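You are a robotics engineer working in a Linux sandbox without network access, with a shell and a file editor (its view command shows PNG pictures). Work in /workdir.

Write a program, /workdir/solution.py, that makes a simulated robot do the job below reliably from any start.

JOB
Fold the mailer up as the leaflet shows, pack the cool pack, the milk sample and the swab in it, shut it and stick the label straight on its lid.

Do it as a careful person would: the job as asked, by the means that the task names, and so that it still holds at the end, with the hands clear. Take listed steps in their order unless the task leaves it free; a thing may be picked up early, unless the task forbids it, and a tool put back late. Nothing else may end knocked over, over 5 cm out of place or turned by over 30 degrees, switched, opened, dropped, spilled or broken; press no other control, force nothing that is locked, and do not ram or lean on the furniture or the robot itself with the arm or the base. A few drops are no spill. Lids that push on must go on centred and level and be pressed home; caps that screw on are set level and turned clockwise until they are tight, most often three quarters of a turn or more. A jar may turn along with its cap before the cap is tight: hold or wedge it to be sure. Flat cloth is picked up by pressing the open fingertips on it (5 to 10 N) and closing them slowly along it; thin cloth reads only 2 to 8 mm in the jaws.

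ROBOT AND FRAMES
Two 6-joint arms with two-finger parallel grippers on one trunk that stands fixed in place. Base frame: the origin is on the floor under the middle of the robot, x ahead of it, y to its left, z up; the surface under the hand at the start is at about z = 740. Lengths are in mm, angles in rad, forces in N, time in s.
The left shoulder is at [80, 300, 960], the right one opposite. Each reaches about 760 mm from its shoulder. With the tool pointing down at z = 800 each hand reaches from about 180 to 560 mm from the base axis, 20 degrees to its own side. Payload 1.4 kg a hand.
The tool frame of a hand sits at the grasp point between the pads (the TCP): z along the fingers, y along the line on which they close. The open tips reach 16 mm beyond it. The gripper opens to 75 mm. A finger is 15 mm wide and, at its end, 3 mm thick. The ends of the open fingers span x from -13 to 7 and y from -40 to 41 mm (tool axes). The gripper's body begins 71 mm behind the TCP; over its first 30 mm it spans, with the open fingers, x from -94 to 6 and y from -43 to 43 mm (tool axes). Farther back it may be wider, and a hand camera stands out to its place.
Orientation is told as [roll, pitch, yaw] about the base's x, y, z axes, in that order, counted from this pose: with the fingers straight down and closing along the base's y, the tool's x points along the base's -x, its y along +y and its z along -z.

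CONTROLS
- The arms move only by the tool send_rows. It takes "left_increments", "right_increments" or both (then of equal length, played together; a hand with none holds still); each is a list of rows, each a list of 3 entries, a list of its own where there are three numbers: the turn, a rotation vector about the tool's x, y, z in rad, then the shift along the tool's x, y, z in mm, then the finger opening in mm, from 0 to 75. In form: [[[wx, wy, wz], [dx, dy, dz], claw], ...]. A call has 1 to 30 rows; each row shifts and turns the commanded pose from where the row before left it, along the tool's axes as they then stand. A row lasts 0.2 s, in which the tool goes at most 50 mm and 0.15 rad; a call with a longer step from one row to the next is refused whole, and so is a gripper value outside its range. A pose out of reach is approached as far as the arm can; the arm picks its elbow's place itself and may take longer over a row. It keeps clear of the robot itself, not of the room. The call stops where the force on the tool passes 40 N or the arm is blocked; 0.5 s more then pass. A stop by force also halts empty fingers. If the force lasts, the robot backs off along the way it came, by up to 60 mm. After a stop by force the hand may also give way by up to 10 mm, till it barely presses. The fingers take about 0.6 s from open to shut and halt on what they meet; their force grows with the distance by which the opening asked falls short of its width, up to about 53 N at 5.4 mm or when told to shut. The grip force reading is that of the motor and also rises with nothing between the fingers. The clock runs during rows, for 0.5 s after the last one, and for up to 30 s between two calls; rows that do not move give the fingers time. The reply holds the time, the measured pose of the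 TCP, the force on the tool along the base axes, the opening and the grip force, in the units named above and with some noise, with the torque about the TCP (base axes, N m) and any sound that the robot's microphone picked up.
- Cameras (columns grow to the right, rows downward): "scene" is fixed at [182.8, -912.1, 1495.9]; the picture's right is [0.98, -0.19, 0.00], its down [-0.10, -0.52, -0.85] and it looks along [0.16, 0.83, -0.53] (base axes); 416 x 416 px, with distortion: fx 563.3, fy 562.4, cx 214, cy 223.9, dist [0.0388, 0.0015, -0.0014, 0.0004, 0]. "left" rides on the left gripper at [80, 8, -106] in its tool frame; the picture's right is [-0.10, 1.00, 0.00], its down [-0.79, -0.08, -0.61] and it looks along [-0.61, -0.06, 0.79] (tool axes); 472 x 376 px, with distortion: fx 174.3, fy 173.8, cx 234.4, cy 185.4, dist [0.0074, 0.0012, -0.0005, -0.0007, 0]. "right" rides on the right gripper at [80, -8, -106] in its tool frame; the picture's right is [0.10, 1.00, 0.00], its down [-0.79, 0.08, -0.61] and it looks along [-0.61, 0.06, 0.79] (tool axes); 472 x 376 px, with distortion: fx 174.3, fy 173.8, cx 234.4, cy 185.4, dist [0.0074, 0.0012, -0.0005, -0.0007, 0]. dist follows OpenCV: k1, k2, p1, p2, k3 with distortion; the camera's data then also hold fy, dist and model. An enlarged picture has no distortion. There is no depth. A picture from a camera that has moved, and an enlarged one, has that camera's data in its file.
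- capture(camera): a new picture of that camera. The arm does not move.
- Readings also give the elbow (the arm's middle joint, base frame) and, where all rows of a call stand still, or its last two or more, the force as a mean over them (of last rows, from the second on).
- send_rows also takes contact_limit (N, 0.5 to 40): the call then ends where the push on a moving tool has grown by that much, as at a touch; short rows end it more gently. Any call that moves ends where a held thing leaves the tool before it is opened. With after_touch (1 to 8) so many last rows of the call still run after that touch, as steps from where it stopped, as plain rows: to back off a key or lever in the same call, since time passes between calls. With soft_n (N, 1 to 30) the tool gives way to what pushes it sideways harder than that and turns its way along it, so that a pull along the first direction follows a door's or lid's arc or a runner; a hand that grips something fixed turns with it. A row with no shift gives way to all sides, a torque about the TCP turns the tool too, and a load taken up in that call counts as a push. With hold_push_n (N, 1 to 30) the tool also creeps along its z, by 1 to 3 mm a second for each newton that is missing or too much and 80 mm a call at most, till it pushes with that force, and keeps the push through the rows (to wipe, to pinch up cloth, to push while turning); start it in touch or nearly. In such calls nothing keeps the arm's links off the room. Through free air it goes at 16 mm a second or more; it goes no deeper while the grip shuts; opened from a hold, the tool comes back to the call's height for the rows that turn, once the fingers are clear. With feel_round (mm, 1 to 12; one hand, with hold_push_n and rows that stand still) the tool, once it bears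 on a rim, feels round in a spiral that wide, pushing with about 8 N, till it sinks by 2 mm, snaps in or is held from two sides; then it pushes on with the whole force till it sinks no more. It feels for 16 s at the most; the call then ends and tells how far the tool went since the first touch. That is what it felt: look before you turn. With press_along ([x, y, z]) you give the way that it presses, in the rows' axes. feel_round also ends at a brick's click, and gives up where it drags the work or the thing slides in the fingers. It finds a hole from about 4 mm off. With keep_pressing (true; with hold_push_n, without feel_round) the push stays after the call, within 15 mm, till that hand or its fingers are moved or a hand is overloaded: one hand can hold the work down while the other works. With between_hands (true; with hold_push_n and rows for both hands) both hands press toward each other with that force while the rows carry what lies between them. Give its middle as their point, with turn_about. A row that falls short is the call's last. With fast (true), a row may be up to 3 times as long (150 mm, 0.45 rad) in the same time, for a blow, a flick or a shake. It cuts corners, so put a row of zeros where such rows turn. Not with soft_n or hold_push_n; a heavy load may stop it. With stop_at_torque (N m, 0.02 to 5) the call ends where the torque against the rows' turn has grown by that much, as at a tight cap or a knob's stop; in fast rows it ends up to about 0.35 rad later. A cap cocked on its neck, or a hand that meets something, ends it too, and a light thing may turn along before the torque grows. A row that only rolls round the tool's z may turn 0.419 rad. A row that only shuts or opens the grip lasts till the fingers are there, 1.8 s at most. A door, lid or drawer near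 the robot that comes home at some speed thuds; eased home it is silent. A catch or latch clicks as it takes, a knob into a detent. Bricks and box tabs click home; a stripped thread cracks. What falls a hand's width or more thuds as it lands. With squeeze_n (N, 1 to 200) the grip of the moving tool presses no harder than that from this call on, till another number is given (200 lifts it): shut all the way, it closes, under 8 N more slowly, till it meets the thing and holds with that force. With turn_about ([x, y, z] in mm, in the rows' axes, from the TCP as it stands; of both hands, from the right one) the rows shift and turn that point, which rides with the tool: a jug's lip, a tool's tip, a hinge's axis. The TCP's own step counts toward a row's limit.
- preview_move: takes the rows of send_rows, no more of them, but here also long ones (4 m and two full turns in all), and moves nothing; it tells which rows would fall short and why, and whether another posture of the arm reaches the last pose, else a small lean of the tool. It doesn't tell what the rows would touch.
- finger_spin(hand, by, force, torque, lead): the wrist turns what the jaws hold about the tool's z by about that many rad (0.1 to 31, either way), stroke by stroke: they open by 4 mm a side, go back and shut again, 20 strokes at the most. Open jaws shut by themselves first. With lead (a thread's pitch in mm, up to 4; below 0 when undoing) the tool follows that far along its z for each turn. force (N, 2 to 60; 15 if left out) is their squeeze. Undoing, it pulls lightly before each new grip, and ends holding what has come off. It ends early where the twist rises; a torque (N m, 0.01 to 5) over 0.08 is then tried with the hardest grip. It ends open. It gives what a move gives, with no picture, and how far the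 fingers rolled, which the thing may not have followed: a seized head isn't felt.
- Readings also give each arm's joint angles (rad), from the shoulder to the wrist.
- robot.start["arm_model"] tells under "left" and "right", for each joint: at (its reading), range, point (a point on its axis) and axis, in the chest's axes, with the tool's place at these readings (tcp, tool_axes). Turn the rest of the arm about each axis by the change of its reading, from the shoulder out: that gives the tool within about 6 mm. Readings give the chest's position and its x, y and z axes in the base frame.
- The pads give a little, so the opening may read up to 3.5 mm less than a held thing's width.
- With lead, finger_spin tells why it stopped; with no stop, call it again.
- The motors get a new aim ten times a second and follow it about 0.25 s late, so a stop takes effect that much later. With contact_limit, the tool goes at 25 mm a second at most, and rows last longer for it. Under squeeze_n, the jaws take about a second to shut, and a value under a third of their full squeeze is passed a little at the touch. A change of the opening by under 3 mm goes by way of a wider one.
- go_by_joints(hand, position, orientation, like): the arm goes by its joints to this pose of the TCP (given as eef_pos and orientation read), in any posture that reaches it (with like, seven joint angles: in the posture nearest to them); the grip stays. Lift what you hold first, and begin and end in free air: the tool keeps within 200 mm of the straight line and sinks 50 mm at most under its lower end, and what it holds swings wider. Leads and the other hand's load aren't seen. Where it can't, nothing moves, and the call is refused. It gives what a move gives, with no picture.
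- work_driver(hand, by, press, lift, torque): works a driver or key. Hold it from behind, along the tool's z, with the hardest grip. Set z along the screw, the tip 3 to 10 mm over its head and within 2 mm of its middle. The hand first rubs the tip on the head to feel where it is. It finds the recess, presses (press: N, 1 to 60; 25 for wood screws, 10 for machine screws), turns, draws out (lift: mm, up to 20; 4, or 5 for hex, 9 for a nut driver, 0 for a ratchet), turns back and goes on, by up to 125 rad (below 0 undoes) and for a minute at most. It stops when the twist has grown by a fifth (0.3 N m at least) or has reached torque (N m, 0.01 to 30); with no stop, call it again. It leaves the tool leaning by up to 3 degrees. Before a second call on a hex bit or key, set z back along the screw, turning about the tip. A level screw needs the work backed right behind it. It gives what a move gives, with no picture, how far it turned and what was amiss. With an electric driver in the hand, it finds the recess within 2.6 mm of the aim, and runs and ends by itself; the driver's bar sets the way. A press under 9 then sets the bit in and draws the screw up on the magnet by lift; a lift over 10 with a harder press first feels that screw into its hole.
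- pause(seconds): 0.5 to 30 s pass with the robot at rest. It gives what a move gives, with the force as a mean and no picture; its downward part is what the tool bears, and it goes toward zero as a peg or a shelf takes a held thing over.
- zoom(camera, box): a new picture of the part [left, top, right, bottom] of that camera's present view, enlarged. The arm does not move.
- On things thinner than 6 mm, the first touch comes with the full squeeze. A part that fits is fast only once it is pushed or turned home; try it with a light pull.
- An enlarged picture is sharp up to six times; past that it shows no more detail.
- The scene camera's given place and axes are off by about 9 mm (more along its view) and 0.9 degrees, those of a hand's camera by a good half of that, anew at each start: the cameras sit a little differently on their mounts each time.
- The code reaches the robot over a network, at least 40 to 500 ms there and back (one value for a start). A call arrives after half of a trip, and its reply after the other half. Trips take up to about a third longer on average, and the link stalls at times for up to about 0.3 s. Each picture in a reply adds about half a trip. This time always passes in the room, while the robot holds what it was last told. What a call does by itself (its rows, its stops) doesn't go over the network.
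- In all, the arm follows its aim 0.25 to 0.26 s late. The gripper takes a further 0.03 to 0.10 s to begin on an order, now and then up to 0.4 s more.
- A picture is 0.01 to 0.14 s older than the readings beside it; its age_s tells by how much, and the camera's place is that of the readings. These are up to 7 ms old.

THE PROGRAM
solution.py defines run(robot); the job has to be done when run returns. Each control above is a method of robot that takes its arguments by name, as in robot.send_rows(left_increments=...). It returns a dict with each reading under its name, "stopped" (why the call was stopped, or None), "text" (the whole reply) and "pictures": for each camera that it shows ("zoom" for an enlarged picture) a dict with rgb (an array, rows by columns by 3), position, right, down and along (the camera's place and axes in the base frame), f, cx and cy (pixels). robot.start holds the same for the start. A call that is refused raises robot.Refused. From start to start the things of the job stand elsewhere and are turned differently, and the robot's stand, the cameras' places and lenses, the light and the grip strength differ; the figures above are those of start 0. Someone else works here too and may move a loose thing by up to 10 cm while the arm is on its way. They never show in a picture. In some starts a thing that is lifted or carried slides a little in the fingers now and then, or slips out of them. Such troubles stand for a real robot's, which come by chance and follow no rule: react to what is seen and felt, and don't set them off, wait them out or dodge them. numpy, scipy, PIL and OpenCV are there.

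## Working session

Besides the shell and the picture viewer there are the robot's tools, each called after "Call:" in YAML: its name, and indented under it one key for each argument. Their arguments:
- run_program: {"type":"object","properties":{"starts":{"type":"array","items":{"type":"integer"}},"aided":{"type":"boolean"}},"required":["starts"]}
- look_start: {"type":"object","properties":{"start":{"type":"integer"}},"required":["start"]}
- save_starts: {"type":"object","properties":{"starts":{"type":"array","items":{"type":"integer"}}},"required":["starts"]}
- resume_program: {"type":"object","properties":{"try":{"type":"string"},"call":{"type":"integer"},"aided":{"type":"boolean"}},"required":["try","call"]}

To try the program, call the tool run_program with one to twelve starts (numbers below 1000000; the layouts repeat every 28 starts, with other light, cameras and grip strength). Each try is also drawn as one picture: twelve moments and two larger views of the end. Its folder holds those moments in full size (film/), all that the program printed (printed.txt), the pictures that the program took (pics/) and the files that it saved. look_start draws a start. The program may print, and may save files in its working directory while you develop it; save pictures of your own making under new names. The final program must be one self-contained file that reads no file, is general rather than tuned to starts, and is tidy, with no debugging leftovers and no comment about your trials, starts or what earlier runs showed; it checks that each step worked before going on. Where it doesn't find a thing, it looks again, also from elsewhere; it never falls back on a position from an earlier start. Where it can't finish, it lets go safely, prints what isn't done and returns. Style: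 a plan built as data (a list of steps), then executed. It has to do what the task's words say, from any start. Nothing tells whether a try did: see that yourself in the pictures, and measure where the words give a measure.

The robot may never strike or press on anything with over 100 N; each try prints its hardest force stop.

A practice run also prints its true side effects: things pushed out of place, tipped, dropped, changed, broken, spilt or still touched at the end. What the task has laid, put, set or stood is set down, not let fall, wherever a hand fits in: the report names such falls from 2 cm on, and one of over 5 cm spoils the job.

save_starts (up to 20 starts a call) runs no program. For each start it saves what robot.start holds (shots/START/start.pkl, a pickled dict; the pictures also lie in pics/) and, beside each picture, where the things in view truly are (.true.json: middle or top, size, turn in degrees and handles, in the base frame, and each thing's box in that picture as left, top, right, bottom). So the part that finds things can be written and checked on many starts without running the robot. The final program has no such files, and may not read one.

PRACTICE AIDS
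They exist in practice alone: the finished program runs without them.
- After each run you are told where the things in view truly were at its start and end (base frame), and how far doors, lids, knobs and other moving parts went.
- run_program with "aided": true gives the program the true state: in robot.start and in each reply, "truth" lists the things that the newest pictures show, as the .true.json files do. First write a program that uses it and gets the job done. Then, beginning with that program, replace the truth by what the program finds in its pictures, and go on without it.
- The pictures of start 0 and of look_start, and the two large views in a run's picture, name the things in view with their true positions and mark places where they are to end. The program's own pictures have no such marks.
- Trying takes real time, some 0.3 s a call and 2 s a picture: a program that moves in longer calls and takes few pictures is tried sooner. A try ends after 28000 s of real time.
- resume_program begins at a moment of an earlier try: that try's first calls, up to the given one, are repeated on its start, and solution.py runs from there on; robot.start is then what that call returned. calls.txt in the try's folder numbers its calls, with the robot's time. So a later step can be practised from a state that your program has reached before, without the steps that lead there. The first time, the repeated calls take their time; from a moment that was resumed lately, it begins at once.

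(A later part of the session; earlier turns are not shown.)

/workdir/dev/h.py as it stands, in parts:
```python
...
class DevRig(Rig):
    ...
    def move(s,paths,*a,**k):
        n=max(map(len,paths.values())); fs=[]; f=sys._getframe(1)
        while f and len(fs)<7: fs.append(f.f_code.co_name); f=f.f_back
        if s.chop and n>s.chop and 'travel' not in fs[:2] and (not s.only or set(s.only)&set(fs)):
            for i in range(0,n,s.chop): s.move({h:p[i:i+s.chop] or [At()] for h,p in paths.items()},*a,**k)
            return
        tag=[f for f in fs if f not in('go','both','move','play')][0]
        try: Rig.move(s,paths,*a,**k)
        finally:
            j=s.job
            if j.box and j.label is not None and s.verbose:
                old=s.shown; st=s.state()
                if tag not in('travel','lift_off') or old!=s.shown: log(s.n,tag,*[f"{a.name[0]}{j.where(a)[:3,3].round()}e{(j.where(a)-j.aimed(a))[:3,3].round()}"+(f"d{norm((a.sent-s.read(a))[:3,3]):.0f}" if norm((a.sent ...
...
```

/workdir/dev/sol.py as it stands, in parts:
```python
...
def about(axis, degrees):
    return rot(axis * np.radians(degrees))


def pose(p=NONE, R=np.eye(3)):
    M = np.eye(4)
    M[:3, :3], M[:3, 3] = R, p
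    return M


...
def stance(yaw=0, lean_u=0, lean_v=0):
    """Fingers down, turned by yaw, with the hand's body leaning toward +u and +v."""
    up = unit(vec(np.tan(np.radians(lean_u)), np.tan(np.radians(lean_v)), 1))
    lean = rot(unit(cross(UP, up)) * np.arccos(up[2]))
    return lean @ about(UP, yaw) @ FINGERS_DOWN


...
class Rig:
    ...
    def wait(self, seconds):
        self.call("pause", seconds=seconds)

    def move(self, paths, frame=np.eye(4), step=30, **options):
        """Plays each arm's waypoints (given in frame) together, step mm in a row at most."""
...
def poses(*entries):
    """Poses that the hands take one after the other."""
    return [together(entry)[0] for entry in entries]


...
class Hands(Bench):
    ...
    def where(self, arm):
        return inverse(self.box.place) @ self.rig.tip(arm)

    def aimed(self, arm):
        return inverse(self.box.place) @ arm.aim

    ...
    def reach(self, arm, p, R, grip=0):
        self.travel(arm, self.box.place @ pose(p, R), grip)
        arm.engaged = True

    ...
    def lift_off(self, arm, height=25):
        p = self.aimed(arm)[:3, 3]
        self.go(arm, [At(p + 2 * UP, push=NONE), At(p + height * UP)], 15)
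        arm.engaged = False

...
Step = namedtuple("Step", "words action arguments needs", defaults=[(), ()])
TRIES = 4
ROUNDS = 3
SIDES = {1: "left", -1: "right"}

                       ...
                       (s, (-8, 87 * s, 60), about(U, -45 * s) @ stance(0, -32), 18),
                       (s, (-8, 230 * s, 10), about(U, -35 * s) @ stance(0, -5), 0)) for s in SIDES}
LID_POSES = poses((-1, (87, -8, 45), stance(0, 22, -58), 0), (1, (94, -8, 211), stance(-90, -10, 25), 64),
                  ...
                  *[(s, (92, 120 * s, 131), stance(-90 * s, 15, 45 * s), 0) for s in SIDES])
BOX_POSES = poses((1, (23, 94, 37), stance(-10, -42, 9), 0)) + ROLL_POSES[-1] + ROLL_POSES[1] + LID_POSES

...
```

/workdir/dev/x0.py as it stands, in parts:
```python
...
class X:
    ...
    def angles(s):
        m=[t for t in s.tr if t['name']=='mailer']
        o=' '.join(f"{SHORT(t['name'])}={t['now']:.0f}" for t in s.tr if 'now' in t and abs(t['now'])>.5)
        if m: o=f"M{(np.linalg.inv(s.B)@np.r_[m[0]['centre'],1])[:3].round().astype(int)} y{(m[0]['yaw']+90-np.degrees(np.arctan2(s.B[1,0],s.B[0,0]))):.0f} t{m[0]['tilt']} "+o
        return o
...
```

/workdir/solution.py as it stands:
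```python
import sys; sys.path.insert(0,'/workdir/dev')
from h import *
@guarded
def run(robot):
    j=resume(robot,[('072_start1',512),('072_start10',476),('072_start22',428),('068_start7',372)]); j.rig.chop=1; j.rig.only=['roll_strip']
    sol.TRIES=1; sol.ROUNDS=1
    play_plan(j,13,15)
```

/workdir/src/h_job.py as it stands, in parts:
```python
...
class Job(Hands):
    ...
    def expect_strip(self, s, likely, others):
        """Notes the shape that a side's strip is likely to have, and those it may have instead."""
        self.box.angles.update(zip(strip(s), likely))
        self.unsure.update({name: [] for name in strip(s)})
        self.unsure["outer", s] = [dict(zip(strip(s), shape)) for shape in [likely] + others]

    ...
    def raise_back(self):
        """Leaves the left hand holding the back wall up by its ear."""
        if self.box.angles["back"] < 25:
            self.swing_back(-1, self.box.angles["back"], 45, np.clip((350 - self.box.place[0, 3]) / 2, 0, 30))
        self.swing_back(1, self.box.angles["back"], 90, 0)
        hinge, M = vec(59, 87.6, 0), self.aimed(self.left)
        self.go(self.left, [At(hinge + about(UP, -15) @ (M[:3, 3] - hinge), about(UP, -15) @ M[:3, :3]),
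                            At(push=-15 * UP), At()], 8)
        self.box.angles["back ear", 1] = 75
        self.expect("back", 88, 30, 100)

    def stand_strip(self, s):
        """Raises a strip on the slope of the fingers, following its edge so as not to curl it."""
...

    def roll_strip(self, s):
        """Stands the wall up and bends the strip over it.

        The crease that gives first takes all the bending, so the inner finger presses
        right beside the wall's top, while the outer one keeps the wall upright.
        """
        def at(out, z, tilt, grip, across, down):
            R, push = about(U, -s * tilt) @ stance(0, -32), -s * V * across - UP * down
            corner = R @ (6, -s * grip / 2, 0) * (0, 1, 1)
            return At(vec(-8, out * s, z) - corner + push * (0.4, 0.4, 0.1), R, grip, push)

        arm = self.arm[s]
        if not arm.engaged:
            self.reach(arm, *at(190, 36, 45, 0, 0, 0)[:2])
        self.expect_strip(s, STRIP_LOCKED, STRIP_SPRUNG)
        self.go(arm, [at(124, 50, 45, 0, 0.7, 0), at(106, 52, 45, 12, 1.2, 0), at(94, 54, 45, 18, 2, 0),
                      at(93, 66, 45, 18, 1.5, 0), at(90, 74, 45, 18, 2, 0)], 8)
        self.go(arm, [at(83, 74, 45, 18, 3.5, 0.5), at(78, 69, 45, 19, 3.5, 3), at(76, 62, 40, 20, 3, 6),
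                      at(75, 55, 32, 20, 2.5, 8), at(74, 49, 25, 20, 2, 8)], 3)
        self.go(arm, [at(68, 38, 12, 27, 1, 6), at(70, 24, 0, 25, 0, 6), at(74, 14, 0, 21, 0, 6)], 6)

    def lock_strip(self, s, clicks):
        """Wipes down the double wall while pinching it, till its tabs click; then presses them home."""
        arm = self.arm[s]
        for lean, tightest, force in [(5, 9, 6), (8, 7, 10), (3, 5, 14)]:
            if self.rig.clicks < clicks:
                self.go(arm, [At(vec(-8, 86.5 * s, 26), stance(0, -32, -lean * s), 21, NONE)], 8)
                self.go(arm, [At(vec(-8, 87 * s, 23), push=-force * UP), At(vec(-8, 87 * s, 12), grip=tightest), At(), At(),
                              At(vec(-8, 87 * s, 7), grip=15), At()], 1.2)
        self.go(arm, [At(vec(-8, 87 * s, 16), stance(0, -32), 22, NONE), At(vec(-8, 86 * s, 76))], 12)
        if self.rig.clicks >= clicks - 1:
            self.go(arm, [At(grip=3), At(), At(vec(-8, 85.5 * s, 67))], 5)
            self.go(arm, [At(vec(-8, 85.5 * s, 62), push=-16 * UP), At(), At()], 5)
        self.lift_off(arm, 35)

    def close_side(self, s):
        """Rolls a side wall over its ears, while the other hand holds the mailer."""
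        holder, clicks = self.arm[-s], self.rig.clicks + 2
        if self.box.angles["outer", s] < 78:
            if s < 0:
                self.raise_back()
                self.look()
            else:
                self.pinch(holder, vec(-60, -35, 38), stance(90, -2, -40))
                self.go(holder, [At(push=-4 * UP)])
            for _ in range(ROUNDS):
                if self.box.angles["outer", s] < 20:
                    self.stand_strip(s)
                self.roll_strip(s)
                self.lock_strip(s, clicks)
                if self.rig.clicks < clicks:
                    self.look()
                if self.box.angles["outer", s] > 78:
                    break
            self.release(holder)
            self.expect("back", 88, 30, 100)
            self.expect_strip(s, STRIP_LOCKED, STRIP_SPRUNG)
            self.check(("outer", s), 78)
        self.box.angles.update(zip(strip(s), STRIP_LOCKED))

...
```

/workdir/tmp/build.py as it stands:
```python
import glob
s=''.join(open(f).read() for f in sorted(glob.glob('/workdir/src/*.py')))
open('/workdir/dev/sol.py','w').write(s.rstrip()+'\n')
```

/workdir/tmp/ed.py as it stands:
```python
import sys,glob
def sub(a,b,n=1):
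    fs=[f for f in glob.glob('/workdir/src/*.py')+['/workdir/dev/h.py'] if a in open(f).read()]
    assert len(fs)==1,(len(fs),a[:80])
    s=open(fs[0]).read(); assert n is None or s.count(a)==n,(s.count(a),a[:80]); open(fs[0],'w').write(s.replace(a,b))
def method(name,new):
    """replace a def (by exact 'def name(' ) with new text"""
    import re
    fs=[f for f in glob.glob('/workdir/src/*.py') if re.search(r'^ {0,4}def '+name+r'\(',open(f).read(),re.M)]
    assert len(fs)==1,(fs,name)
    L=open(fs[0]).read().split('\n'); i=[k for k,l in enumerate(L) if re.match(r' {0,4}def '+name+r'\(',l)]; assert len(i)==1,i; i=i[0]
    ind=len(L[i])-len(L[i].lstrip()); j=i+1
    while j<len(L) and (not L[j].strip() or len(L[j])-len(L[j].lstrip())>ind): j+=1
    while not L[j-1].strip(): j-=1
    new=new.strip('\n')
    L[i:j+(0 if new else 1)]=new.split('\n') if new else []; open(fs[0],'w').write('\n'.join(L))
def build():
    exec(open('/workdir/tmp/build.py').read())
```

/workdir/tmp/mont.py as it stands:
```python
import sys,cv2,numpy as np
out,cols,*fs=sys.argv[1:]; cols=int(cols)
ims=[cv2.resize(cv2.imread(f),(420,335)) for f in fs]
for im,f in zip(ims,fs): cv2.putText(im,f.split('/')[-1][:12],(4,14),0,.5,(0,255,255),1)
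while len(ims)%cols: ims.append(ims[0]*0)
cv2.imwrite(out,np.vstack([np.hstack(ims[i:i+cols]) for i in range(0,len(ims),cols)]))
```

Call:
resume_program:
  try: "072_start1"
  call: 512
  aided: true

```text
start 1: the program ran to its end; ended at 982 s after 93 calls; force stops 0; side effects: none; picture: runs/074_start1/film.png
truly, at the start (base frame, mm): mailer middle [327.0, -90.0, 741.0], turned -94.0 degrees; cool pack middle [417.0, 232.0, 750.0], turned -113.0 degrees; mailer inside top [331.0, -90.0, 743.0], turned -94.0 degrees; milk sample middle [509.0, 301.0, 757.0], turned -104.0 degrees; swab middle [538.0, 145.0, 748.0], turned 26.0 degrees; label middle [498.0, -356.0, 815.0], turned -96.0 degrees; mailer front wall middle [238.0, -83.0, 741.0], turned to 0.0 degrees (shut 90.0, open 0.0); mailer right front ear middle [230.0, -196.0, 741.0], turned to -0.0 degrees (shut 90.0, open 0.0); mailer left front ear middle [248.0, 30.0, 741.0], turned to -0.0 degrees (shut 90.0, open 0.0); mailer right outer wall middle [318.0, -211.0, 741.0], turned to -0.0 degrees (shut 90.0, open 0.0); mailer left outer wall middle [336.0, 31.0, 741.0], turned to -0.0 degrees (shut 90.0, open 0.0); mailer back wall middle [416.0, -97.0, 741.0], turned to -0.0 degrees (shut 90.0, open 0.0); mailer right wall top middle [315.0, -245.0, 741.0], turned to 0.0 degrees (shut 90.0, open 0.0); mailer left wall top middle [339.0, 65.0, 741.0], turned to 0.0 degrees (shut 90.0, open 0.0); mailer right back ear middle [406.0, -210.0, 741.0], turned to 0.0 degrees (shut 90.0, open 0.0); mailer left back ear middle [423.0, 17.0, 741.0], turned to 0.0 degrees (shut 90.0, open 0.0)
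truly, at the end (base frame, mm): mailer middle [370.0, 34.0, 741.0], turned -86.0 degrees; cool pack middle [403.0, 402.0, 750.0], turned -180.0 degrees; mailer inside top [374.0, 34.0, 743.0], turned -86.0 degrees; milk sample middle [568.0, 397.0, 757.0], turned 16.0 degrees; swab middle [495.0, 262.0, 748.0], turned 0.0 degrees; label middle [498.0, -356.0, 815.0], turned -96.0 degrees; mailer left lid wing middle [436.0, 140.0, 860.0], turned to 0.0 degrees (shut 90.0, open 0.0); mailer left inner wall middle [359.0, 198.0, 779.0], turned to 61.0 degrees (shut 90.0, open 0.0); mailer left wall top middle [360.0, 189.0, 749.0], turned to 10.5 degrees (shut 90.0, open 0.0); mailer left back ear middle [400.0, 129.0, 773.0], turned to 78.6 degrees (shut 90.0, open 0.0); mailer left front ear middle [330.0, 120.0, 772.0], turned to 88.0 degrees (shut 90.0, open 0.0); mailer left outer wall middle [362.0, 155.0, 745.0], turned to 5.7 degrees (shut 90.0, open 0.0); mailer right lid wing middle [448.0, -63.0, 860.0], turned to -0.2 degrees (shut 90.0, open 0.0); label feeder middle [536.0, -359.0, 777.0], turned -96.0 degrees; mailer tuck flap middle [452.0, 39.0, 943.0], turned to -1.2 degrees (shut 90.0, open 0.0); mailer right wall top middle [375.0, -53.0, 803.0], turned to 86.6 degrees (shut 90.0, open 0.0)
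truly, parts that move: mailer front wall turns from 90 (shut) to 0 (open) degrees: 0 at the start, 0 to 90 on the way, 87.9 at the end; mailer right front ear turns from 90 (shut) to 0 (open) degrees: -0 at the start, -0 to 90.8 on the way, 89.5 at the end; mailer left front ear turns from 90 (shut) to 0 (open) degrees: -0 at the start, -0 to 88.5 on the way, 88 at the end; mailer right outer wall turns from 90 (shut) to 0 (open) degrees: -0 at the start, -0 to 90.5 on the way, 89.5 at the end; mailer left outer wall turns from 90 (shut) to 0 (open) degrees: -0 at the start, -0 to 27.2 on the way, 5.7 at the end; mailer back wall turns from 90 (shut) to 0 (open) degrees: -0 at the start, -0 to 90.8 on the way, 83.8 at the end; mailer right wall top turns from 90 (shut) to 0 (open) degrees: 0 at the start, 0 to 91.6 on the way, 86.6 at the end; mailer left wall top turns from 90 (shut) to 0 (open) degrees: 0 at the start, 0 to 27.3 on the way, 10.5 at the end
```

```bash
cd /workdir; cut -c1-170 runs/074_start1/log.txt | grep -v preview | head -90
```

```text
## from ('072_start1', 512)
===== 512 before 13 t=800 cpu=1
## 13 raise the back wall and roll the right side over its ears @ 512
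515 pinch r[96 -86 40]e[1 1 3]g2.2 | 
516 swing_back r[57 -87 54]e[-1 1 1]g2.2 | M(-2,0,0) back=46
519 pinch l[55 88 54]e[-4 0 2]g2.3 | M(-2,0,0) lbe=91
520 shift_held l[100 89 55]e[-8 1 2]g2.3 r[103 -87 54]e[-6 -1 1]g2.4 | M(41,1,0) 
521 release r[37 -86 95]e[1 2 -1]g24.1 | M(-9,1,-0) 
522 swing_back l[19 87 38]e[-4 -1 0]g1.9 | M(-1,-2,0) back=90 lid=-8
523 raise_back l[17 98 35]e[-7 1 -3]d35g1.9 | M(0,-2,1) lbe=74
525 travel r[1 -184 151]e[1 1 1]g24.2 | M(1,-3,2) lid=-1
## 526 look (0.2,2.6,0.6) drift3 back=91 | err front-7 
529 stand_strip r[-8 -142 97]e[-0 1 -1] | M(-1,-2,-1) ro=45 rt=10 ri=36
530 roll_strip r[-7 -120 61]e[1 6 9] | M(-2,-1,-2) ro=69 rt=0 ri=20
531 roll_strip r[-8 -108 55]e[0 4 5]g12.1 | M(-3,-0,-2) ro=82
532 roll_strip r[-7 -100 54]e[1 2 4]g17.8 | M(-3,0,-2) ro=90
533 roll_strip r[-10 -99 62]e[-2 2 0]g17.9 | M(-5,2,-4) lbe=78
534 roll_strip r[-10 -95 70]e[-2 3 -0]g17.8 | M(-5,2,-4) rt=2
535 roll_strip r[-12 -88 68]e[-4 2 -2]g17.7 | M(-6,4,-5) rt=12 ri=29
536 roll_strip r[-12 -83 63]e[-4 2 -1]g18.0 | M(-6,4,-5) rt=39 ri=32
537 roll_strip r[-12 -80 57]e[-4 4 -1]d17g20.6 | M(-6,5,-5) rt=65 ri=38
 !! ['stopped in row 2 (right hand): the held thing left the tool; the commanded pose is now the measured one']
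 !! ['stopped in row 2 (right hand): the held thing left the tool; the commanded pose is now the measured one']
540 roll_strip r[-9 -81 53]e[-1 3 1]d26g19.5 | M(-4,7,-4) ro=87 rt=90 ri=31
541 roll_strip r[-9 -79 49]e[-1 5 3]d28g20.4 | M(-4,7,-4) rt=89 ri=43
542 roll_strip r[-10 -75 38]e[-2 7 0]d18g27.6 | M(-4,7,-4) ri=54
543 roll_strip r[-13 -77 23]e[-5 5 -3]d14g24.6 | M(-4,7,-4) ro=89 rt=92 ri=72
544 roll_strip r[-12 -76 14]e[-4 8 -3]d17g23.6 | M(-4,7,-4) rt=89 ri=75
545 lock_strip r[-11 -79 23]e[-3 7 -3]g21.5 | t2 M(-3,2,-4) lo=2 rt=83 ri=84
546 lock_strip r[-15 -89 4]e[-7 -2 -3]g15.5 | M(-3,2,-4) rt=71 ri=109
547 lock_strip r[-12 -88 24]e[-4 -2 -2]g20.7 | M(-3,2,-4) ri=107
548 lock_strip r[-23 -88 3]e[-15 -1 -4]g15.1 | M(-2,2,-3) rfe=91 rt=74 ri=106
549 lock_strip r[-11 -89 23]e[-3 -2 -3]g21.1 | M(-2,2,-3) 
 !! ['heard: click, click']
550 lock_strip r[-28 -91 1]e[-20 -4 -6]d16g15.1 | M(-1,1,-3) rt=80 ri=100
551 lock_strip r[-11 -87 74]e[-3 -1 -2]g22.3 | M(-1,1,-3) lbe=76
552 lock_strip r[-11 -87 67]e[-3 -1 -0]g2.2 | M(-1,1,-3) 
553 lock_strip r[-16 -90 60]e[-8 -4 -2]d31g2.1 | M(-1,1,-3) rt=87 ri=93
555 release l[-3 104 73]e[-3 -1 -4]g24.1 | M(-15,2,2) lo=0 lbe=71
558 travel l[0 185 151]e[0 0 1]g24.1 | M(-14,2,2) back=84
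## 563 look (0.6,1.3,-0.0) drift14 ro=90 rt=87 ri=93 back=84 | err rfe-5 
===== 563 before 14 t=900 cpu=4
## 14 roll the left side over its ears @ 563
566 pinch r[-60 -35 38]e[0 0 0]g2.4 | t1 
567 close_side r[-60 -36 37]e[-0 -1 -1]g2.4 | 
570 stand_strip l[-7 144 97]e[1 1 -1] | lo=27 lt=27 li=42
571 roll_strip l[-7 123 56]e[1 -3 4] | M(1,-2,-0) front=89 lo=4 lt=25 li=101
572 roll_strip l[-7 110 53]e[1 -2 3]g11.9 | M(1,-2,-0) lo=11 lt=23 li=114
573 roll_strip l[-7 100 53]e[1 -2 4]g18.1 | M(1,-2,-0) lo=15 lbe=79 li=120
574 roll_strip l[-7 99 65]e[1 -2 3]g18.1 | lo=12 lt=16 li=106
575 roll_strip l[-9 96 72]e[-1 -2 2]g18.1 | lo=10 lt=11 li=63
576 roll_strip l[-11 86 73]e[-3 -4 3]g18.1 | 
577 roll_strip l[-14 85 62]e[-6 -1 -2]g18.1 | 
578 roll_strip l[-20 89 48]e[-12 5 -10]g20.2 | 
579 roll_strip l[-24 92 40]e[-16 8 -11]g20.2 | lfe=80
580 roll_strip l[-24 92 36]e[-16 9 -11]g20.2 | 
581 roll_strip l[-20 88 30]e[-12 6 -7]g27.2 | 
582 roll_strip l[-19 89 21]e[-11 7 -5]g25.0 | 
583 roll_strip l[-18 91 10]e[-10 6 -6]g21.1 | 
584 lock_strip l[-9 87 25]e[-1 1 -1]g21.1 | lfe=82
585 lock_strip l[-17 93 5]e[-9 6 -2]g14.7 | M(1,-2,-0) lfe=86 lo=4
586 lock_strip l[-8 86 27]e[0 -0 1]g20.8 | M(1,-2,-0) lo=7
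587 lock_strip l[-18 95 3]e[-10 8 -4]g15.2 | lfe=88 lo=0
588 lock_strip l[-8 87 25]e[0 1 -1]g21.3 | lo=6
589 lock_strip l[-23 95 3]e[-15 8 -4]g14.5 | lo=1
590 lock_strip l[-7 86 74]e[1 -0 -2]g21.9 | lo=6 li=61
## 594 look (-0.1,1.1,0.0) drift2 lo=6 lt=11 li=61 | err lbe-6 lo+84 lt+80 li+29 rfe-5 FIX
595 release r[-62 -59 79]e[-0 0 0]g24.0 | 
## 601 look (-0.9,2.1,-0.6) drift1 back=84 lo=6 lt=10 li=61 | err lt+32 li-29 FIX
## TROUBLE 601 sol.Trouble: the left outer stands at only 6 degrees @ check:1662 < close_side:1850 < perform:1991
## GAVE UP
===== 601 end t=977 cpu=7
## END cpu8 floor=0 front=88 back=84 lid=-1 tuck=-1 lfe=88 lbe=79 lw=0 lo=6 lt=10 li=61 rfe=90 rbe=90 rw=-0 ro=90 rt=87 ri=93 cool(58.6,364.8,176.0) milk(222.8,348.3,12.0
```

```bash
cd /workdir; grep -rn -- "-15)" src_old dev/*.py 2>/dev/null | grep -v "^dev/sol" | head; grep -ln "about(UP,-15)\|about(UP, -15)\|rot(\[0,0,-" runs/0[3-6]*/solution.py | head; ls dev; python tmp/mont.py tmp/m.png 3 $(ls runs/074_start1/film/* | tail -6)
```

```text
src_old/g_job.py:200:        self.go(self.left, [At(hinge + about(UP, -15) @ (M[:3, 3] - hinge), about(UP, -15) @ M[:3, :3]),
src_old/g_job2.py:182:        self.go(self.left, [At(hinge + about(UP, -15) @ (M[:3, 3] - hinge), about(UP, -15) @ M[:3, :3]),
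dev/dry.py:15:            if abs(s.box.angles[k]-15)<1: s.box.angles[k]=19
dev/x2.py:3:    weight = vec(0,0,-15)
__pycache__
base0.py
cal0.py
calib.pkl
dry.py
full.py
h.py
scan.py
sol.py
vis0.py
x0.py
x1.py
x2.py
```

View /workdir/runs/074_start1/film.png

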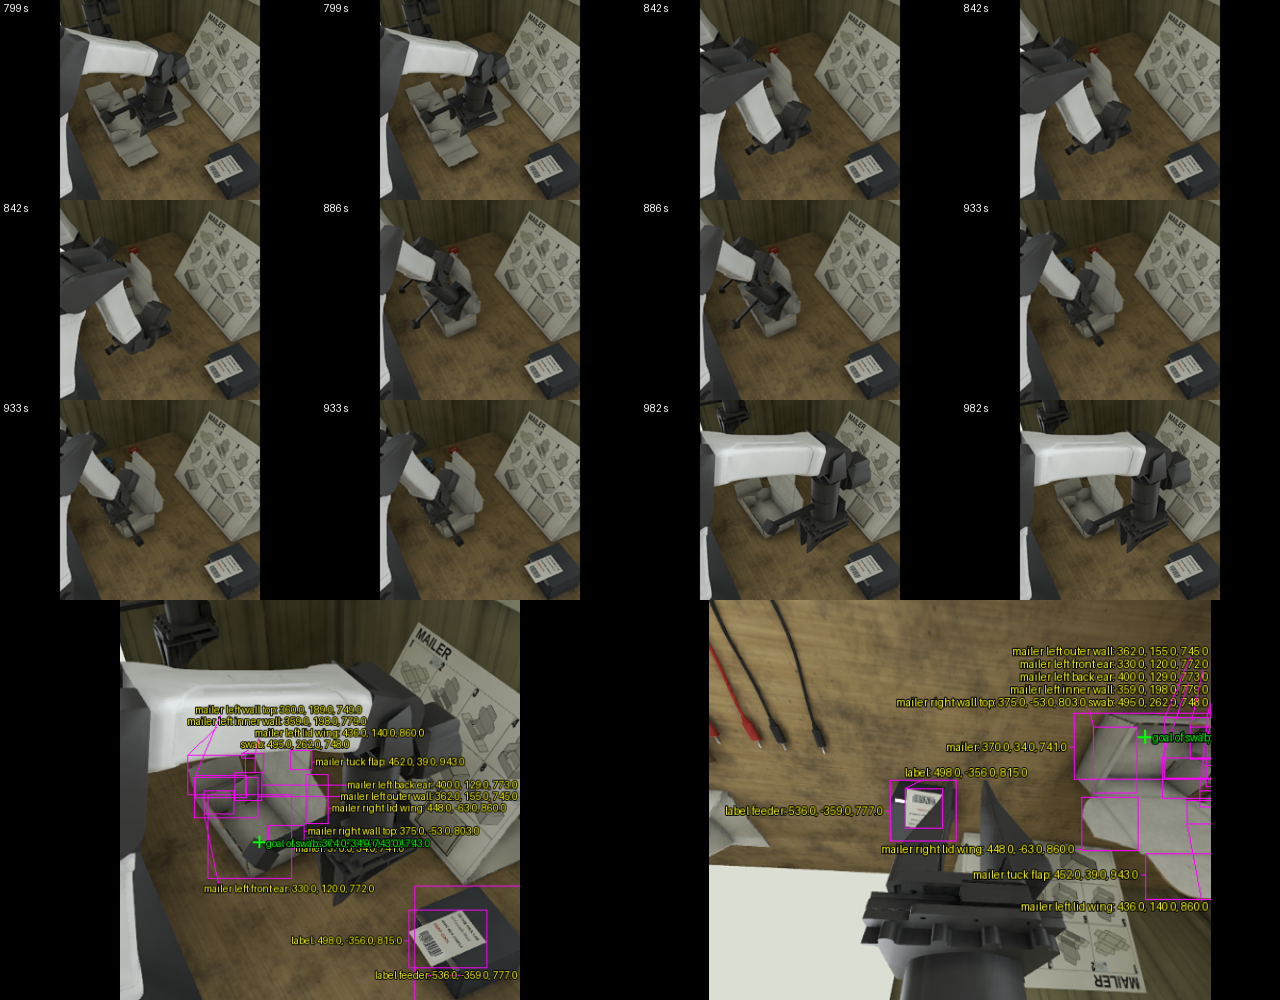

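```bash
cd /workdir/tmp && cat > e.py <<'EOF'
from ed import *
method('stand_strip','')
method('roll_strip','''
    def roll_strip(self, s):
        """Scoops a side's strip up, stands its wall upright and bends the rest over it.

        The crease that gives first takes all the bending, so the inner finger presses
        right beside the wall's top, while the outer one keeps the wall upright.
        """
        def at(out, z, tilt, grip=0, across=0, down=0):
            R = about(U, -s * tilt) @ stance(0, np.interp(out, [125, 200], [-32, -5]))
            corner, push = R @ (6, -s * grip / 2, 0) * (0, 1, 1), -s * V * across - UP * down
            return At(vec(-8, out * s, z) - corner + push * (0.4, 0.4, 0.1), R, grip, push)

        arm, lying = self.arm[s], self.box.angles["outer", s] < 25
        self.reach(arm, *(at(232, 18, 22) if lying else at(190, 36, 45))[:2])
        self.expect_strip(s, STRIP_LOCKED, STRIP_LIFTED + STRIP_SPRUNG)
        if lying:
            self.go(arm, [at(230, 3, 22), at(208, 4, 30, 0, 0.7), at(199, 21, 36, 0, 0.7), at(186, 37, 42, 0, 0.5),
                          at(166, 45, 48, 0, 0.5), at(144, 46, 50, 0, 0.5)], 5)
        self.go(arm, [at(124, 47, 48, 0, 0.7), at(106, 50, 45, 12, 1.2), at(94, 53, 45, 18, 1.5),
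                      at(93, 66, 45, 18, 1.5), at(90, 75, 45, 18, 2)], 8)
        self.go(arm, [at(83, 75, 45, 18, 3.5, 0.5), at(78, 70, 45, 19, 3.5, 3), at(76, 62, 40, 20, 3, 6),
                      at(75, 55, 32, 20, 2.5, 8), at(74, 49, 25, 20, 2, 8)], 3)
        self.go(arm, [at(68, 42, 12, 27, 1, 6), at(71, 40, 0, 25, 0, 2)], 6)
''')
method('lock_strip','''
    def lock_strip(self, s, clicks):
        """Wipes down the double wall while pinching it, till its tabs click; then presses them home."""
        arm = self.arm[s]
        for lean, squeeze, force in WIPES:
            if self.rig.clicks < clicks:
                self.go(arm, [At(vec(-8, 86 * s, 42), stance(0, -32, -lean * s), 20, NONE)], 8)
                self.rig.move({arm: [At(grip=0), At(), At(), At(), At()]}, squeeze_n=squeeze)
                for z in (36, 28, 20, 12):
                    self.go(arm, [At(vec(-8, 86.5 * s, z), push=-force * UP)], 2)
                self.rig.move({arm: [At(grip=20, push=NONE), At(), At()]}, squeeze_n=200)
        self.go(arm, [At(vec(-8, 87 * s, 16), stance(0, -32), 22, NONE), At(vec(-8, 86 * s, 76))], 12)
        if self.rig.clicks >= clicks - 1:
            self.go(arm, [At(grip=3), At(), At(vec(-8, 85.5 * s, 67))], 5)
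            self.go(arm, [At(vec(-8, 85.5 * s, 62), push=-16 * UP), At(), At()], 5)
        self.lift_off(arm, 35)
''')
sub('''                if self.box.angles["outer", s] < 20:
                    self.stand_strip(s)
''','')
sub("TRIES = 4\n","TRIES = 4\nWIPES = [(0, 5, 6), (0, 10, 12), (5, 6, 8), (3, 20, 20)]\n")
sub('''        hinge, M = vec(59, 87.6, 0), self.aimed(self.left)
        self.go(self.left, [At(hinge + about(UP, -15) @ (M[:3, 3] - hinge), about(UP, -15) @ M[:3, :3]),
                            At(push=-15 * UP), At()], 8)
        self.box.angles["back ear", 1] = 75
''','''        self.go(self.left, [At(push=-12 * UP), At()], 8)
''')
sub("poses((1, (23, 94, 37), stance(-10, -42, 9), 0))","poses((1, (23, 88, 37), stance(0, -42), 0))")
sub("(s, (-8, 230 * s, 10), about(U, -35 * s) @ stance(0, -5), 0))","(s, (-8, 230 * s, 10), about(U, -22 * s) @ stance(0, -5), 0))")
build()
EOF
python e.py; cd ..; grep -n "def roll_strip" -B4 src/h_job.py
```

```text
118-        self.swing_back(1, self.box.angles["back"], 90, 0)
119-        self.go(self.left, [At(push=-12 * UP), At()], 8)
120-        self.expect("back", 88, 30, 100)
121-
122:    def roll_strip(self, s):
```

Call:
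resume_program:
  try: "072_start1"
  call: 512
  aided: true

```text
start 1: the program ran to its end; ended at 880 s after 47 calls; force stops 1, the hardest at 40 N; side effects: ms box right side is still touched; ms box right inner is still touched; picture: runs/075_start1/film.png
truly, at the start (base frame, mm): mailer middle [327.0, -90.0, 741.0], turned -94.0 degrees; cool pack middle [417.0, 232.0, 750.0], turned -113.0 degrees; mailer inside top [331.0, -90.0, 743.0], turned -94.0 degrees; milk sample middle [509.0, 301.0, 757.0], turned -104.0 degrees; swab middle [538.0, 145.0, 748.0], turned 26.0 degrees; label middle [498.0, -356.0, 815.0], turned -96.0 degrees; mailer front wall middle [238.0, -83.0, 741.0], turned to 0.0 degrees (shut 90.0, open 0.0); mailer right front ear middle [230.0, -196.0, 741.0], turned to -0.0 degrees (shut 90.0, open 0.0); mailer left front ear middle [248.0, 30.0, 741.0], turned to -0.0 degrees (shut 90.0, open 0.0); mailer right outer wall middle [318.0, -211.0, 741.0], turned to -0.0 degrees (shut 90.0, open 0.0); mailer left outer wall middle [336.0, 31.0, 741.0], turned to -0.0 degrees (shut 90.0, open 0.0); mailer back wall middle [416.0, -97.0, 741.0], turned to -0.0 degrees (shut 90.0, open 0.0); mailer right wall top middle [315.0, -245.0, 741.0], turned to 0.0 degrees (shut 90.0, open 0.0); mailer left wall top middle [339.0, 65.0, 741.0], turned to 0.0 degrees (shut 90.0, open 0.0); mailer right back ear middle [406.0, -210.0, 741.0], turned to 0.0 degrees (shut 90.0, open 0.0); mailer left back ear middle [423.0, 17.0, 741.0], turned to 0.0 degrees (shut 90.0, open 0.0)
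truly, at the end (base frame, mm): mailer middle [276.0, -242.0, 914.0], turned -70.0 degrees; cool pack middle [403.0, 402.0, 750.0], turned -180.0 degrees; mailer inside top [278.0, -242.0, 910.0], turned -70.0 degrees; milk sample middle [568.0, 397.0, 757.0], turned 16.0 degrees; swab middle [495.0, 262.0, 748.0], turned 0.0 degrees; label middle [498.0, -356.0, 815.0], turned -96.0 degrees; mailer right wall top middle [362.0, -300.0, 949.0], turned to 48.4 degrees (shut 90.0, open 0.0); mailer right front ear middle [321.0, -307.0, 973.0], turned to 89.4 degrees (shut 90.0, open 0.0); mailer right inner wall middle [336.0, -288.0, 939.0], turned to 93.6 degrees (shut 90.0, open 0.0); mailer right outer wall middle [334.0, -314.0, 942.0], turned to 88.4 degrees (shut 90.0, open 0.0); mailer right back ear middle [348.0, -314.0, 904.0], turned to 89.1 degrees (shut 90.0, open 0.0); mailer front wall middle [283.0, -224.0, 978.0], turned to 87.8 degrees (shut 90.0, open 0.0); mailer back wall middle [323.0, -238.0, 859.0], turned to 77.9 degrees (shut 90.0, open 0.0); mailer right lid wing middle [440.0, -300.0, 885.0], turned to -1.2 degrees (shut 90.0, open 0.0); mailer lid middle [405.0, -207.0, 863.0], turned to -1.0 degrees (shut 90.0, open 0.0); mailer left front ear middle [261.0, -146.0, 933.0], turned to 87.5 degrees (shut 90.0, open 0.0)
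truly, parts that move: mailer front wall turns from 90 (shut) to 0 (open) degrees: 0 at the start, 0 to 89.9 on the way, 87.8 at the end; mailer right front ear turns from 90 (shut) to 0 (open) degrees: -0 at the start, -0 to 90.1 on the way, 89.4 at the end; mailer left front ear turns from 90 (shut) to 0 (open) degrees: -0 at the start, -0 to 87.8 on the way, 87.5 at the end; mailer right outer wall turns from 90 (shut) to 0 (open) degrees: -0 at the start, -0.2 to 90.5 on the way, 88.4 at the end; mailer left outer wall turns from 90 (shut) to 0 (open) degrees: -0 at the start, -0 to 0.6 on the way, 0.6 at the end; mailer back wall turns from 90 (shut) to 0 (open) degrees: -0 at the start, -0 to 91.4 on the way, 77.9 at the end; mailer right wall top turns from 90 (shut) to 0 (open) degrees: 0 at the start, -0.2 to 68.2 on the way, 48.4 at the end; mailer left wall top turns from 90 (shut) to 0 (open) degrees: 0 at the start, 0 to 3.2 on the way, 3.2 at the end
```

```bash
cd /workdir; cut -c1-170 runs/075_start1/log.txt | grep -v preview | head -120
```

```text
## from ('072_start1', 512)
===== 512 before 13 t=800 cpu=1
## 13 raise the back wall and roll the right side over its ears @ 512
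515 pinch r[95 -87 36]e[-1 0 -1]g2.2 | 
516 swing_back r[55 -87 51]e[-4 1 -2]g2.2 | t1 M(-6,0,-0) back=45
519 pinch l[55 87 54]e[-4 -1 2]g2.3 | M(-6,-2,0) lbe=90
520 shift_held l[102 89 54]e[-6 -0 1]g2.2 r[102 -88 50]e[-7 -2 -3]g2.2 | M(39,-1,1) 
521 release r[37 -87 94]e[1 1 -2]g24.1 | M(-11,-2,0) 
522 swing_back l[21 86 40]e[-2 -1 2]g2.2 | M(0,-5,2) back=91 lbe=88 lid=-7
523 raise_back l[18 88 36]e[-5 0 -1]d33g2.2 | M(1,-6,3) 
525 travel r[1 -184 152]e[1 1 2]g24.1 | M(2,-6,3) lid=-1
## 526 look (0.5,3.3,0.3) drift7 back=91 | err front-9 
529 roll_strip r[-9 -230 4]e[-1 -0 0] | M(-0,-3,-0) 
530 roll_strip r[-9 -215 3]e[-1 -7 -2] | M(-0,-3,-0) ri=16
531 roll_strip r[-11 -206 17]e[-3 -7 -5] | rt=3 ri=27
532 roll_strip r[-8 -187 36]e[-0 -1 -1] | ro=6 rt=9 ri=36
533 roll_strip r[-9 -169 42]e[-1 -2 -5] | M(-1,-1,-2) ro=16 rt=11
534 roll_strip r[-9 -147 45]e[-1 -1 -2] | M(-3,1,-3) ro=39 rt=4 lbe=90 ri=21
535 roll_strip r[-6 -124 54]e[2 2 5] | M(-1,8,-3) ro=56 rt=0
536 roll_strip r[-4 -103 60]e[4 9 12]g12.3 | M(-1,8,-3) ro=80 lbe=91 ri=19
537 roll_strip r[-4 -96 59]e[4 6 10]g18.6 | M(-1,8,-3) ro=88 rw=-3
538 roll_strip r[-9 -97 63]e[-1 4 1]g18.4 | M(-1,8,-3) 
539 roll_strip r[-10 -96 70]e[-2 2 -1]g18.4 | M(-1,8,-3) ro=86
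540 roll_strip r[-10 -87 71]e[-2 3 -0]g18.3 | M(-1,8,-3) ro=90 rt=4 ri=24
541 roll_strip r[-11 -82 67]e[-3 3 2]g18.6 | M(-1,8,-3) rt=15 ri=35
542 roll_strip r[-10 -79 61]e[-2 6 4]d21g20.1 | M(-1,8,-3) rt=41 ri=38
543 roll_strip r[-10 -77 56]e[-2 7 4]d30g20.2 | M(-1,8,-3) rt=66 ri=40
544 roll_strip r[-9 -76 52]e[-1 8 5]d31g20.6 | M(-1,8,-3) ri=57
545 roll_strip r[-8 -73 44]e[-0 9 3]d22g27.3 | M(-1,8,-3) ri=69
546 roll_strip r[-7 -75 45]e[1 9 2]d13g28.0 | M(-1,8,-3) ri=77
547 lock_strip r[-7 -76 45]e[1 10 3]g20.2 | M(-1,8,-3) rt=68 ri=87
548 lock_strip r[-6 -80 43]e[2 6 1]g9.7 | M(-1,8,-3) ri=112
549 lock_strip r[-7 -81 39]e[1 5 3]d20g9.1 | M(-1,8,-3) 
550 lock_strip r[-9 -83 34]e[-1 4 6]d21g9.0 | M(-2,8,-3) 
 !! ['stopped in row 4 (right hand): the force on the tool passed its limit at 40 N (the readings are from after the stop); the commanded pose is now the measured one']
551 lock_strip r[-3 -81 39]e[0 0 0]g8.8 | M(1,7,-3) 
## TROUBLE 551 sol.Trouble: a move ended early (stopped in row 4 (right hand): the force on the tool passed its limit at 40 N (the readings are from after the stop); the 
## GAVE UP
===== 551 end t=866 cpu=3
552 release l[-10 95 82]e[-3 -0 -4]g17.9 | M(0,8,-2) lbe=88
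553 release r[-35 -83 85]e[-4 -3 -5]g25.1 | t14 M(-37,-9,-3) ro=89 rt=53 ri=98
556 travel l[-24 275 210]e[0 -0 0]g17.9 | t14 M(-37,-9,-4) back=80
559 travel r[-64 -325 211]e[0 -2 1]g25.2 | t75 M(-121,-263,4) front=88 back=78 rt=48 ri=94
## END cpu3 floor=0 front=88 back=78 lid=-1 tuck=-0 lfe=88 lbe=88 lw=0 lo=1 lt=3 li=13 rfe=89 rbe=89 rw=-1 ro=88 rt=48 ri=94 cool(215.7,617.0,171.5) milk(378.2,587.5,7.5)
```

```bash
cd /workdir/tmp && cat > e.py <<'EOF'
from ed import *
method('roll_strip','''
    def roll_strip(self, s):
        """Scoops a side's strip up, stands its wall upright and bends the rest over it.

        The weaker crease takes all the bending, so the inner finger goes down right
        beside the wall's top, while the outer one keeps the wall upright.
        """
        def at(out, z, tilt, grip=0, across=0, down=0):
            R = about(U, -s * tilt) @ stance(0, np.interp(out, [125, 200], [-32, -5]))
            corner, push = R @ (6, -s * grip / 2, 0) * (0, 1, 1), -s * V * across - UP * down
            return At(vec(-8, out * s, z) - corner + push * (0.4, 0.4, 0.1), R, grip, push)

        arm, lying = self.arm[s], self.box.angles["outer", s] < 25
        self.reach(arm, *(at(232, 18, 25) if lying else at(185, 60, 45))[:2])
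        self.expect_strip(s, STRIP_LOCKED, STRIP_LIFTED + STRIP_SPRUNG)
        if lying:
            self.go(arm, [at(230, 5, 25), at(210, 6, 30, 0, 0.7), at(201, 27, 34, 0, 0.7), at(189, 49, 38, 0, 0.7),
                          at(171, 68, 42, 0, 0.7), at(146, 81, 45, 0, 0.7)], 6)
        upright = at(94, 50, 45, 16, 2.5)
        self.go(arm, [at(122, 76, 45, 0, 0.7), at(105, 56, 45, 16, 1.2), upright, At()], 8)
        self.box.place = self.box.place @ pose(V * np.clip(self.where(arm)[1, 3] - upright.p[1], -10, 10))
        self.go(arm, [at(93, 66, 45, 16, 1.5), at(90, 75, 45, 16, 2)], 8)
        self.go(arm, [at(84, 75, 45, 16, 3.5, 0.5), at(81, 68, 45, 16, 3.5, 3), at(79.5, 58, 40, 16, 3, 6),
                      at(78, 50, 32, 16, 2.5, 8)], 3)
        self.rig.wait(4)
        self.go(arm, [at(77, 40, 18, 16, 1.5, 7), at(78, 24, 0, 16, 0, 6), at(82, 12, -3, 8, 0, 6), At(), At()], 10)
''')
method('lock_strip','''
    def lock_strip(self, s, clicks):
        """Wipes down the double wall while pinching it, till its tabs click; then presses them home."""
        arm = self.arm[s]
        for lean, tightest, force in [(5, 9, 6), (8, 7, 10), (3, 5, 14), (5, 5, 10)]:
            if self.rig.clicks < clicks:
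                self.go(arm, [At(grip=21, push=NONE), At(vec(-8, 86.5 * s, 26), stance(0, -32, -lean * s))], 8)
                self.go(arm, [At(vec(-8, 87 * s, 23), push=-force * UP), At(vec(-8, 87 * s, 12), grip=tightest),
                              At(), At(), At(vec(-8, 87 * s, 7), grip=15), At()], 1.2)
        self.go(arm, [At(grip=22, push=NONE), At(vec(-8, 87 * s, 16), stance(0, -32)), At(vec(-8, 86 * s, 76))], 12)
        if self.rig.clicks >= clicks - 1:
            self.go(arm, [At(grip=3), At(), At(vec(-8, 85.5 * s, 67))], 5)
            self.go(arm, [At(vec(-8, 85.5 * s, 62), push=-16 * UP), At(), At()], 5)
        self.lift_off(arm, 35)
''')
sub("WIPES = [(0, 5, 6), (0, 10, 12), (5, 6, 8), (3, 20, 20)]\n","")
sub("about(U, -22 * s) @ stance(0, -5)","about(U, -25 * s) @ stance(0, -5)")
sub("(not s.only or set(s.only)&set(fs))","(not s.only or set(s.only)&set(fs)) and (a[1:2] or [0])[0]!=10")
build()
EOF
python e.py
```

```text
(no output)
```

Call:
resume_program:
  try: "072_start1"
  call: 512
  aided: true

```text
start 1: the program ran to its end; ended at 879 s after 44 calls; force stops 0; side effects: none; picture: runs/076_start1/film.png
truly, at the start (base frame, mm): mailer middle [327.0, -90.0, 741.0], turned -94.0 degrees; cool pack middle [417.0, 232.0, 750.0], turned -113.0 degrees; mailer inside top [331.0, -90.0, 743.0], turned -94.0 degrees; milk sample middle [509.0, 301.0, 757.0], turned -104.0 degrees; swab middle [538.0, 145.0, 748.0], turned 26.0 degrees; label middle [498.0, -356.0, 815.0], turned -96.0 degrees; mailer front wall middle [238.0, -83.0, 741.0], turned to 0.0 degrees (shut 90.0, open 0.0); mailer right front ear middle [230.0, -196.0, 741.0], turned to -0.0 degrees (shut 90.0, open 0.0); mailer left front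 ear middle [248.0, 30.0, 741.0], turned to -0.0 degrees (shut 90.0, open 0.0); mailer right outer wall middle [318.0, -211.0, 741.0], turned to -0.0 degrees (shut 90.0, open 0.0); mailer left outer wall middle [336.0, 31.0, 741.0], turned to -0.0 degrees (shut 90.0, open 0.0); mailer back wall middle [416.0, -97.0, 741.0], turned to -0.0 degrees (shut 90.0, open 0.0); mailer right wall top middle [315.0, -245.0, 741.0], turned to 0.0 degrees (shut 90.0, open 0.0); mailer left wall top middle [339.0, 65.0, 741.0], turned to 0.0 degrees (shut 90.0, open 0.0); mailer right back ear middle [406.0, -210.0, 741.0], turned to 0.0 degrees (shut 90.0, open 0.0); mailer left back ear middle [423.0, 17.0, 741.0], turned to 0.0 degrees (shut 90.0, open 0.0)
truly, at the end (base frame, mm): mailer middle [369.0, 38.0, 741.0], turned -92.0 degrees; cool pack middle [403.0, 402.0, 750.0], turned -180.0 degrees; mailer inside top [373.0, 38.0, 743.0], turned -92.0 degrees; milk sample middle [568.0, 397.0, 757.0], turned 16.0 degrees; swab middle [495.0, 262.0, 748.0], turned 0.0 degrees; label middle [498.0, -356.0, 815.0], turned -96.0 degrees; mailer left inner wall middle [378.0, 225.0, 751.0], turned to 13.3 degrees (shut 90.0, open 0.0); mailer left wall top middle [376.0, 193.0, 742.0], turned to 3.2 degrees (shut 90.0, open 0.0); mailer left front ear middle [338.0, 135.0, 772.0], turned to 70.9 degrees (shut 90.0, open 0.0); mailer left outer wall middle [375.0, 159.0, 742.0], turned to 0.3 degrees (shut 90.0, open 0.0); mailer right wall top middle [364.0, -91.0, 793.0], turned to 36.8 degrees (shut 90.0, open 0.0); mailer left back ear middle [433.0, 125.0, 781.0], turned to 85.8 degrees (shut 90.0, open 0.0); mailer left lid wing middle [515.0, 134.0, 828.0], turned to 0.1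 degrees (shut 90.0, open 0.0); label feeder middle [536.0, -359.0, 777.0], turned -96.0 degrees; mailer right inner wall middle [365.0, -64.0, 811.0], turned to 62.2 degrees (shut 90.0, open 0.0); mailer right outer wall middle [365.0, -72.0, 766.0], turned to 51.8 degrees (shut 90.0, open 0.0)
truly, parts that move: mailer front wall turns from 90 (shut) to 0 (open) degrees: 0 at the start, 0 to 91 on the way, 86.7 at the end; mailer right front ear turns from 90 (shut) to 0 (open) degrees: -0 at the start, -0 to 102.2 on the way, 88.9 at the end; mailer left front ear turns from 90 (shut) to 0 (open) degrees: -0 at the start, -0 to 87.8 on the way, 70.9 at the end; mailer right outer wall turns from 90 (shut) to 0 (open) degrees: -0 at the start, -0.1 to 90.7 on the way, 51.8 at the end; mailer left outer wall turns from 90 (shut) to 0 (open) degrees: -0 at the start, -0 to 0.4 on the way, 0.3 at the end; mailer back wall turns from 90 (shut) to 0 (open) degrees: -0 at the start, -0 to 91.3 on the way, 61.1 at the end; mailer right wall top turns from 90 (shut) to 0 (open) degrees: 0 at the start, -0.2 to 66.9 on the way, 36.8 at the end; mailer left wall top turns from 90 (shut) to 0 (open) degrees: 0 at the start, 0 to 3.2 on the way, 3.2 at the end
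```

```bash
cd /workdir; cut -c1-150 runs/076_start1/log.txt | grep -v preview | sed -n '9,120p'
```

```text
522 swing_back l[20 87 39]e[-2 -1 2]g2.2 | M(1,-4,2) back=91 lbe=88 lid=-7
523 raise_back l[17 88 36]e[-5 0 -1]d32g2.2 | M(2,-4,2) 
525 travel r[0 -184 151]e[0 1 1]g23.9 | M(3,-5,3) lid=-1
## 526 look (0.3,3.0,0.1) drift6 back=91 | err front-9 
529 roll_strip r[-8 -230 6]e[0 0 0] | M(-0,-3,-0) 
530 roll_strip r[-9 -215 5]e[-1 -5 -1] | M(-1,-3,-0) 
531 roll_strip r[-9 -206 24]e[-1 -5 -4] | M(-1,-3,-0) rt=5 ri=30
532 roll_strip r[-9 -190 48]e[-1 -1 -2] | M(-1,-3,-1) ro=8 rt=10 ri=38
533 roll_strip r[-9 -172 66]e[-1 -1 -3] | M(-2,-2,-1) ro=19 rt=12 ri=41
534 roll_strip r[-8 -147 82]e[-0 0 -1] | M(-2,-2,-1) ro=42 rt=10 ri=36
535 roll_strip r[-8 -124 79]e[0 0 0] | M(-2,-2,-1) ro=64 rt=6 ri=27
536 roll_strip r[-5 -107 60]e[3 5 8]g15.8 | M(-2,-2,-1) ro=86 rt=2 ri=20
537 roll_strip r[-2 -93 60]e[6 8 13]g15.7 | M(0,4,-1) rfe=92 ro=90 rt=8 rbe=92 rw=-2
538 roll_strip r[-2 -93 60]e[6 8 13]g15.7 | M(0,4,-1) 
539 roll_strip r[-4 -101 62]e[4 -0 -0]g15.3 | M(-1,-2,-2) rfe=94 rt=6 rbe=94 lbe=90
540 roll_strip r[-10 -98 68]e[-2 -0 -4]g15.3 | M(-4,-0,-4) rt=4 lbe=92
541 roll_strip r[-11 -93 67]e[-3 -3 -5]g15.4 | M(-4,-0,-4) rt=11 rbe=92 ri=28
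542 roll_strip r[-11 -88 64]e[-3 -1 -1]g15.5 | M(-4,1,-4) rfe=96 rt=35 rbe=97
543 roll_strip r[-8 -84 60]e[-0 3 5]d22g16.7 | M(-4,1,-4) rfe=101 rt=57 rbe=101 ri=31
544 roll_strip r[-8 -83 53]e[-0 3 5]d29g17.2 | M(-3,2,-3) rt=65 ri=48
546 roll_strip r[-9 -86 17]e[-1 -0 2]d15g9.6 | M(-3,2,-3) rfe=90 rbe=90 ri=114
547 lock_strip r[-9 -82 22]e[-1 5 -4]g21.0 | M(-3,2,-3) rt=60 ri=109
 !! ['right hand out of reach, approached as far as the arm can: row 1 (row 1: the arm would meet the other arm; short by 5.0 mm and 0.017 rad)']
548 lock_strip r[-9 -82 22]e[0 0 0]g21.0 | M(-3,2,-3) 
## TROUBLE 548 sol.Trouble: a move ended early (out of reach) @ play:676 < move:654 < move:67 < go:1348 < lock_strip:1807 < close_side:1827 < perform:
## GAVE UP
===== 548 end t=865 cpu=3
 !! ['left hand out of reach, approached as far as the arm can: row 1 (row 1: the arm would meet the other arm; short by 10.0 mm and 0.035 rad)']
549 release l[-2 95 21]e[0 0 0]g4.4 | M(-5,2,-2) lfe=85 lbe=86
550 release r[-32 -81 76]e[3 -2 1]g36.9 | M(-15,-1,-6) lfe=83 ro=72 rt=38 rbe=84 ri=65
553 travel l[-26 266 210]e[0 -1 -0]g18.1 | M(-14,-0,-6) front=87 lfe=71 back=61
556 travel r[-63 -334 211]e[1 -1 1]g36.9 | M(-14,0,-6) ro=52 ri=62
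## END cpu4 floor=0 front=87 back=61 lid=-1 tuck=-0 lfe=71 lbe=86 lw=0 lo=0 lt=3 li=13 rfe=89 rbe=82 rw=-1 ro=52 rt=37 ri=62 cool(19.5,365.0,-177.8) m
```

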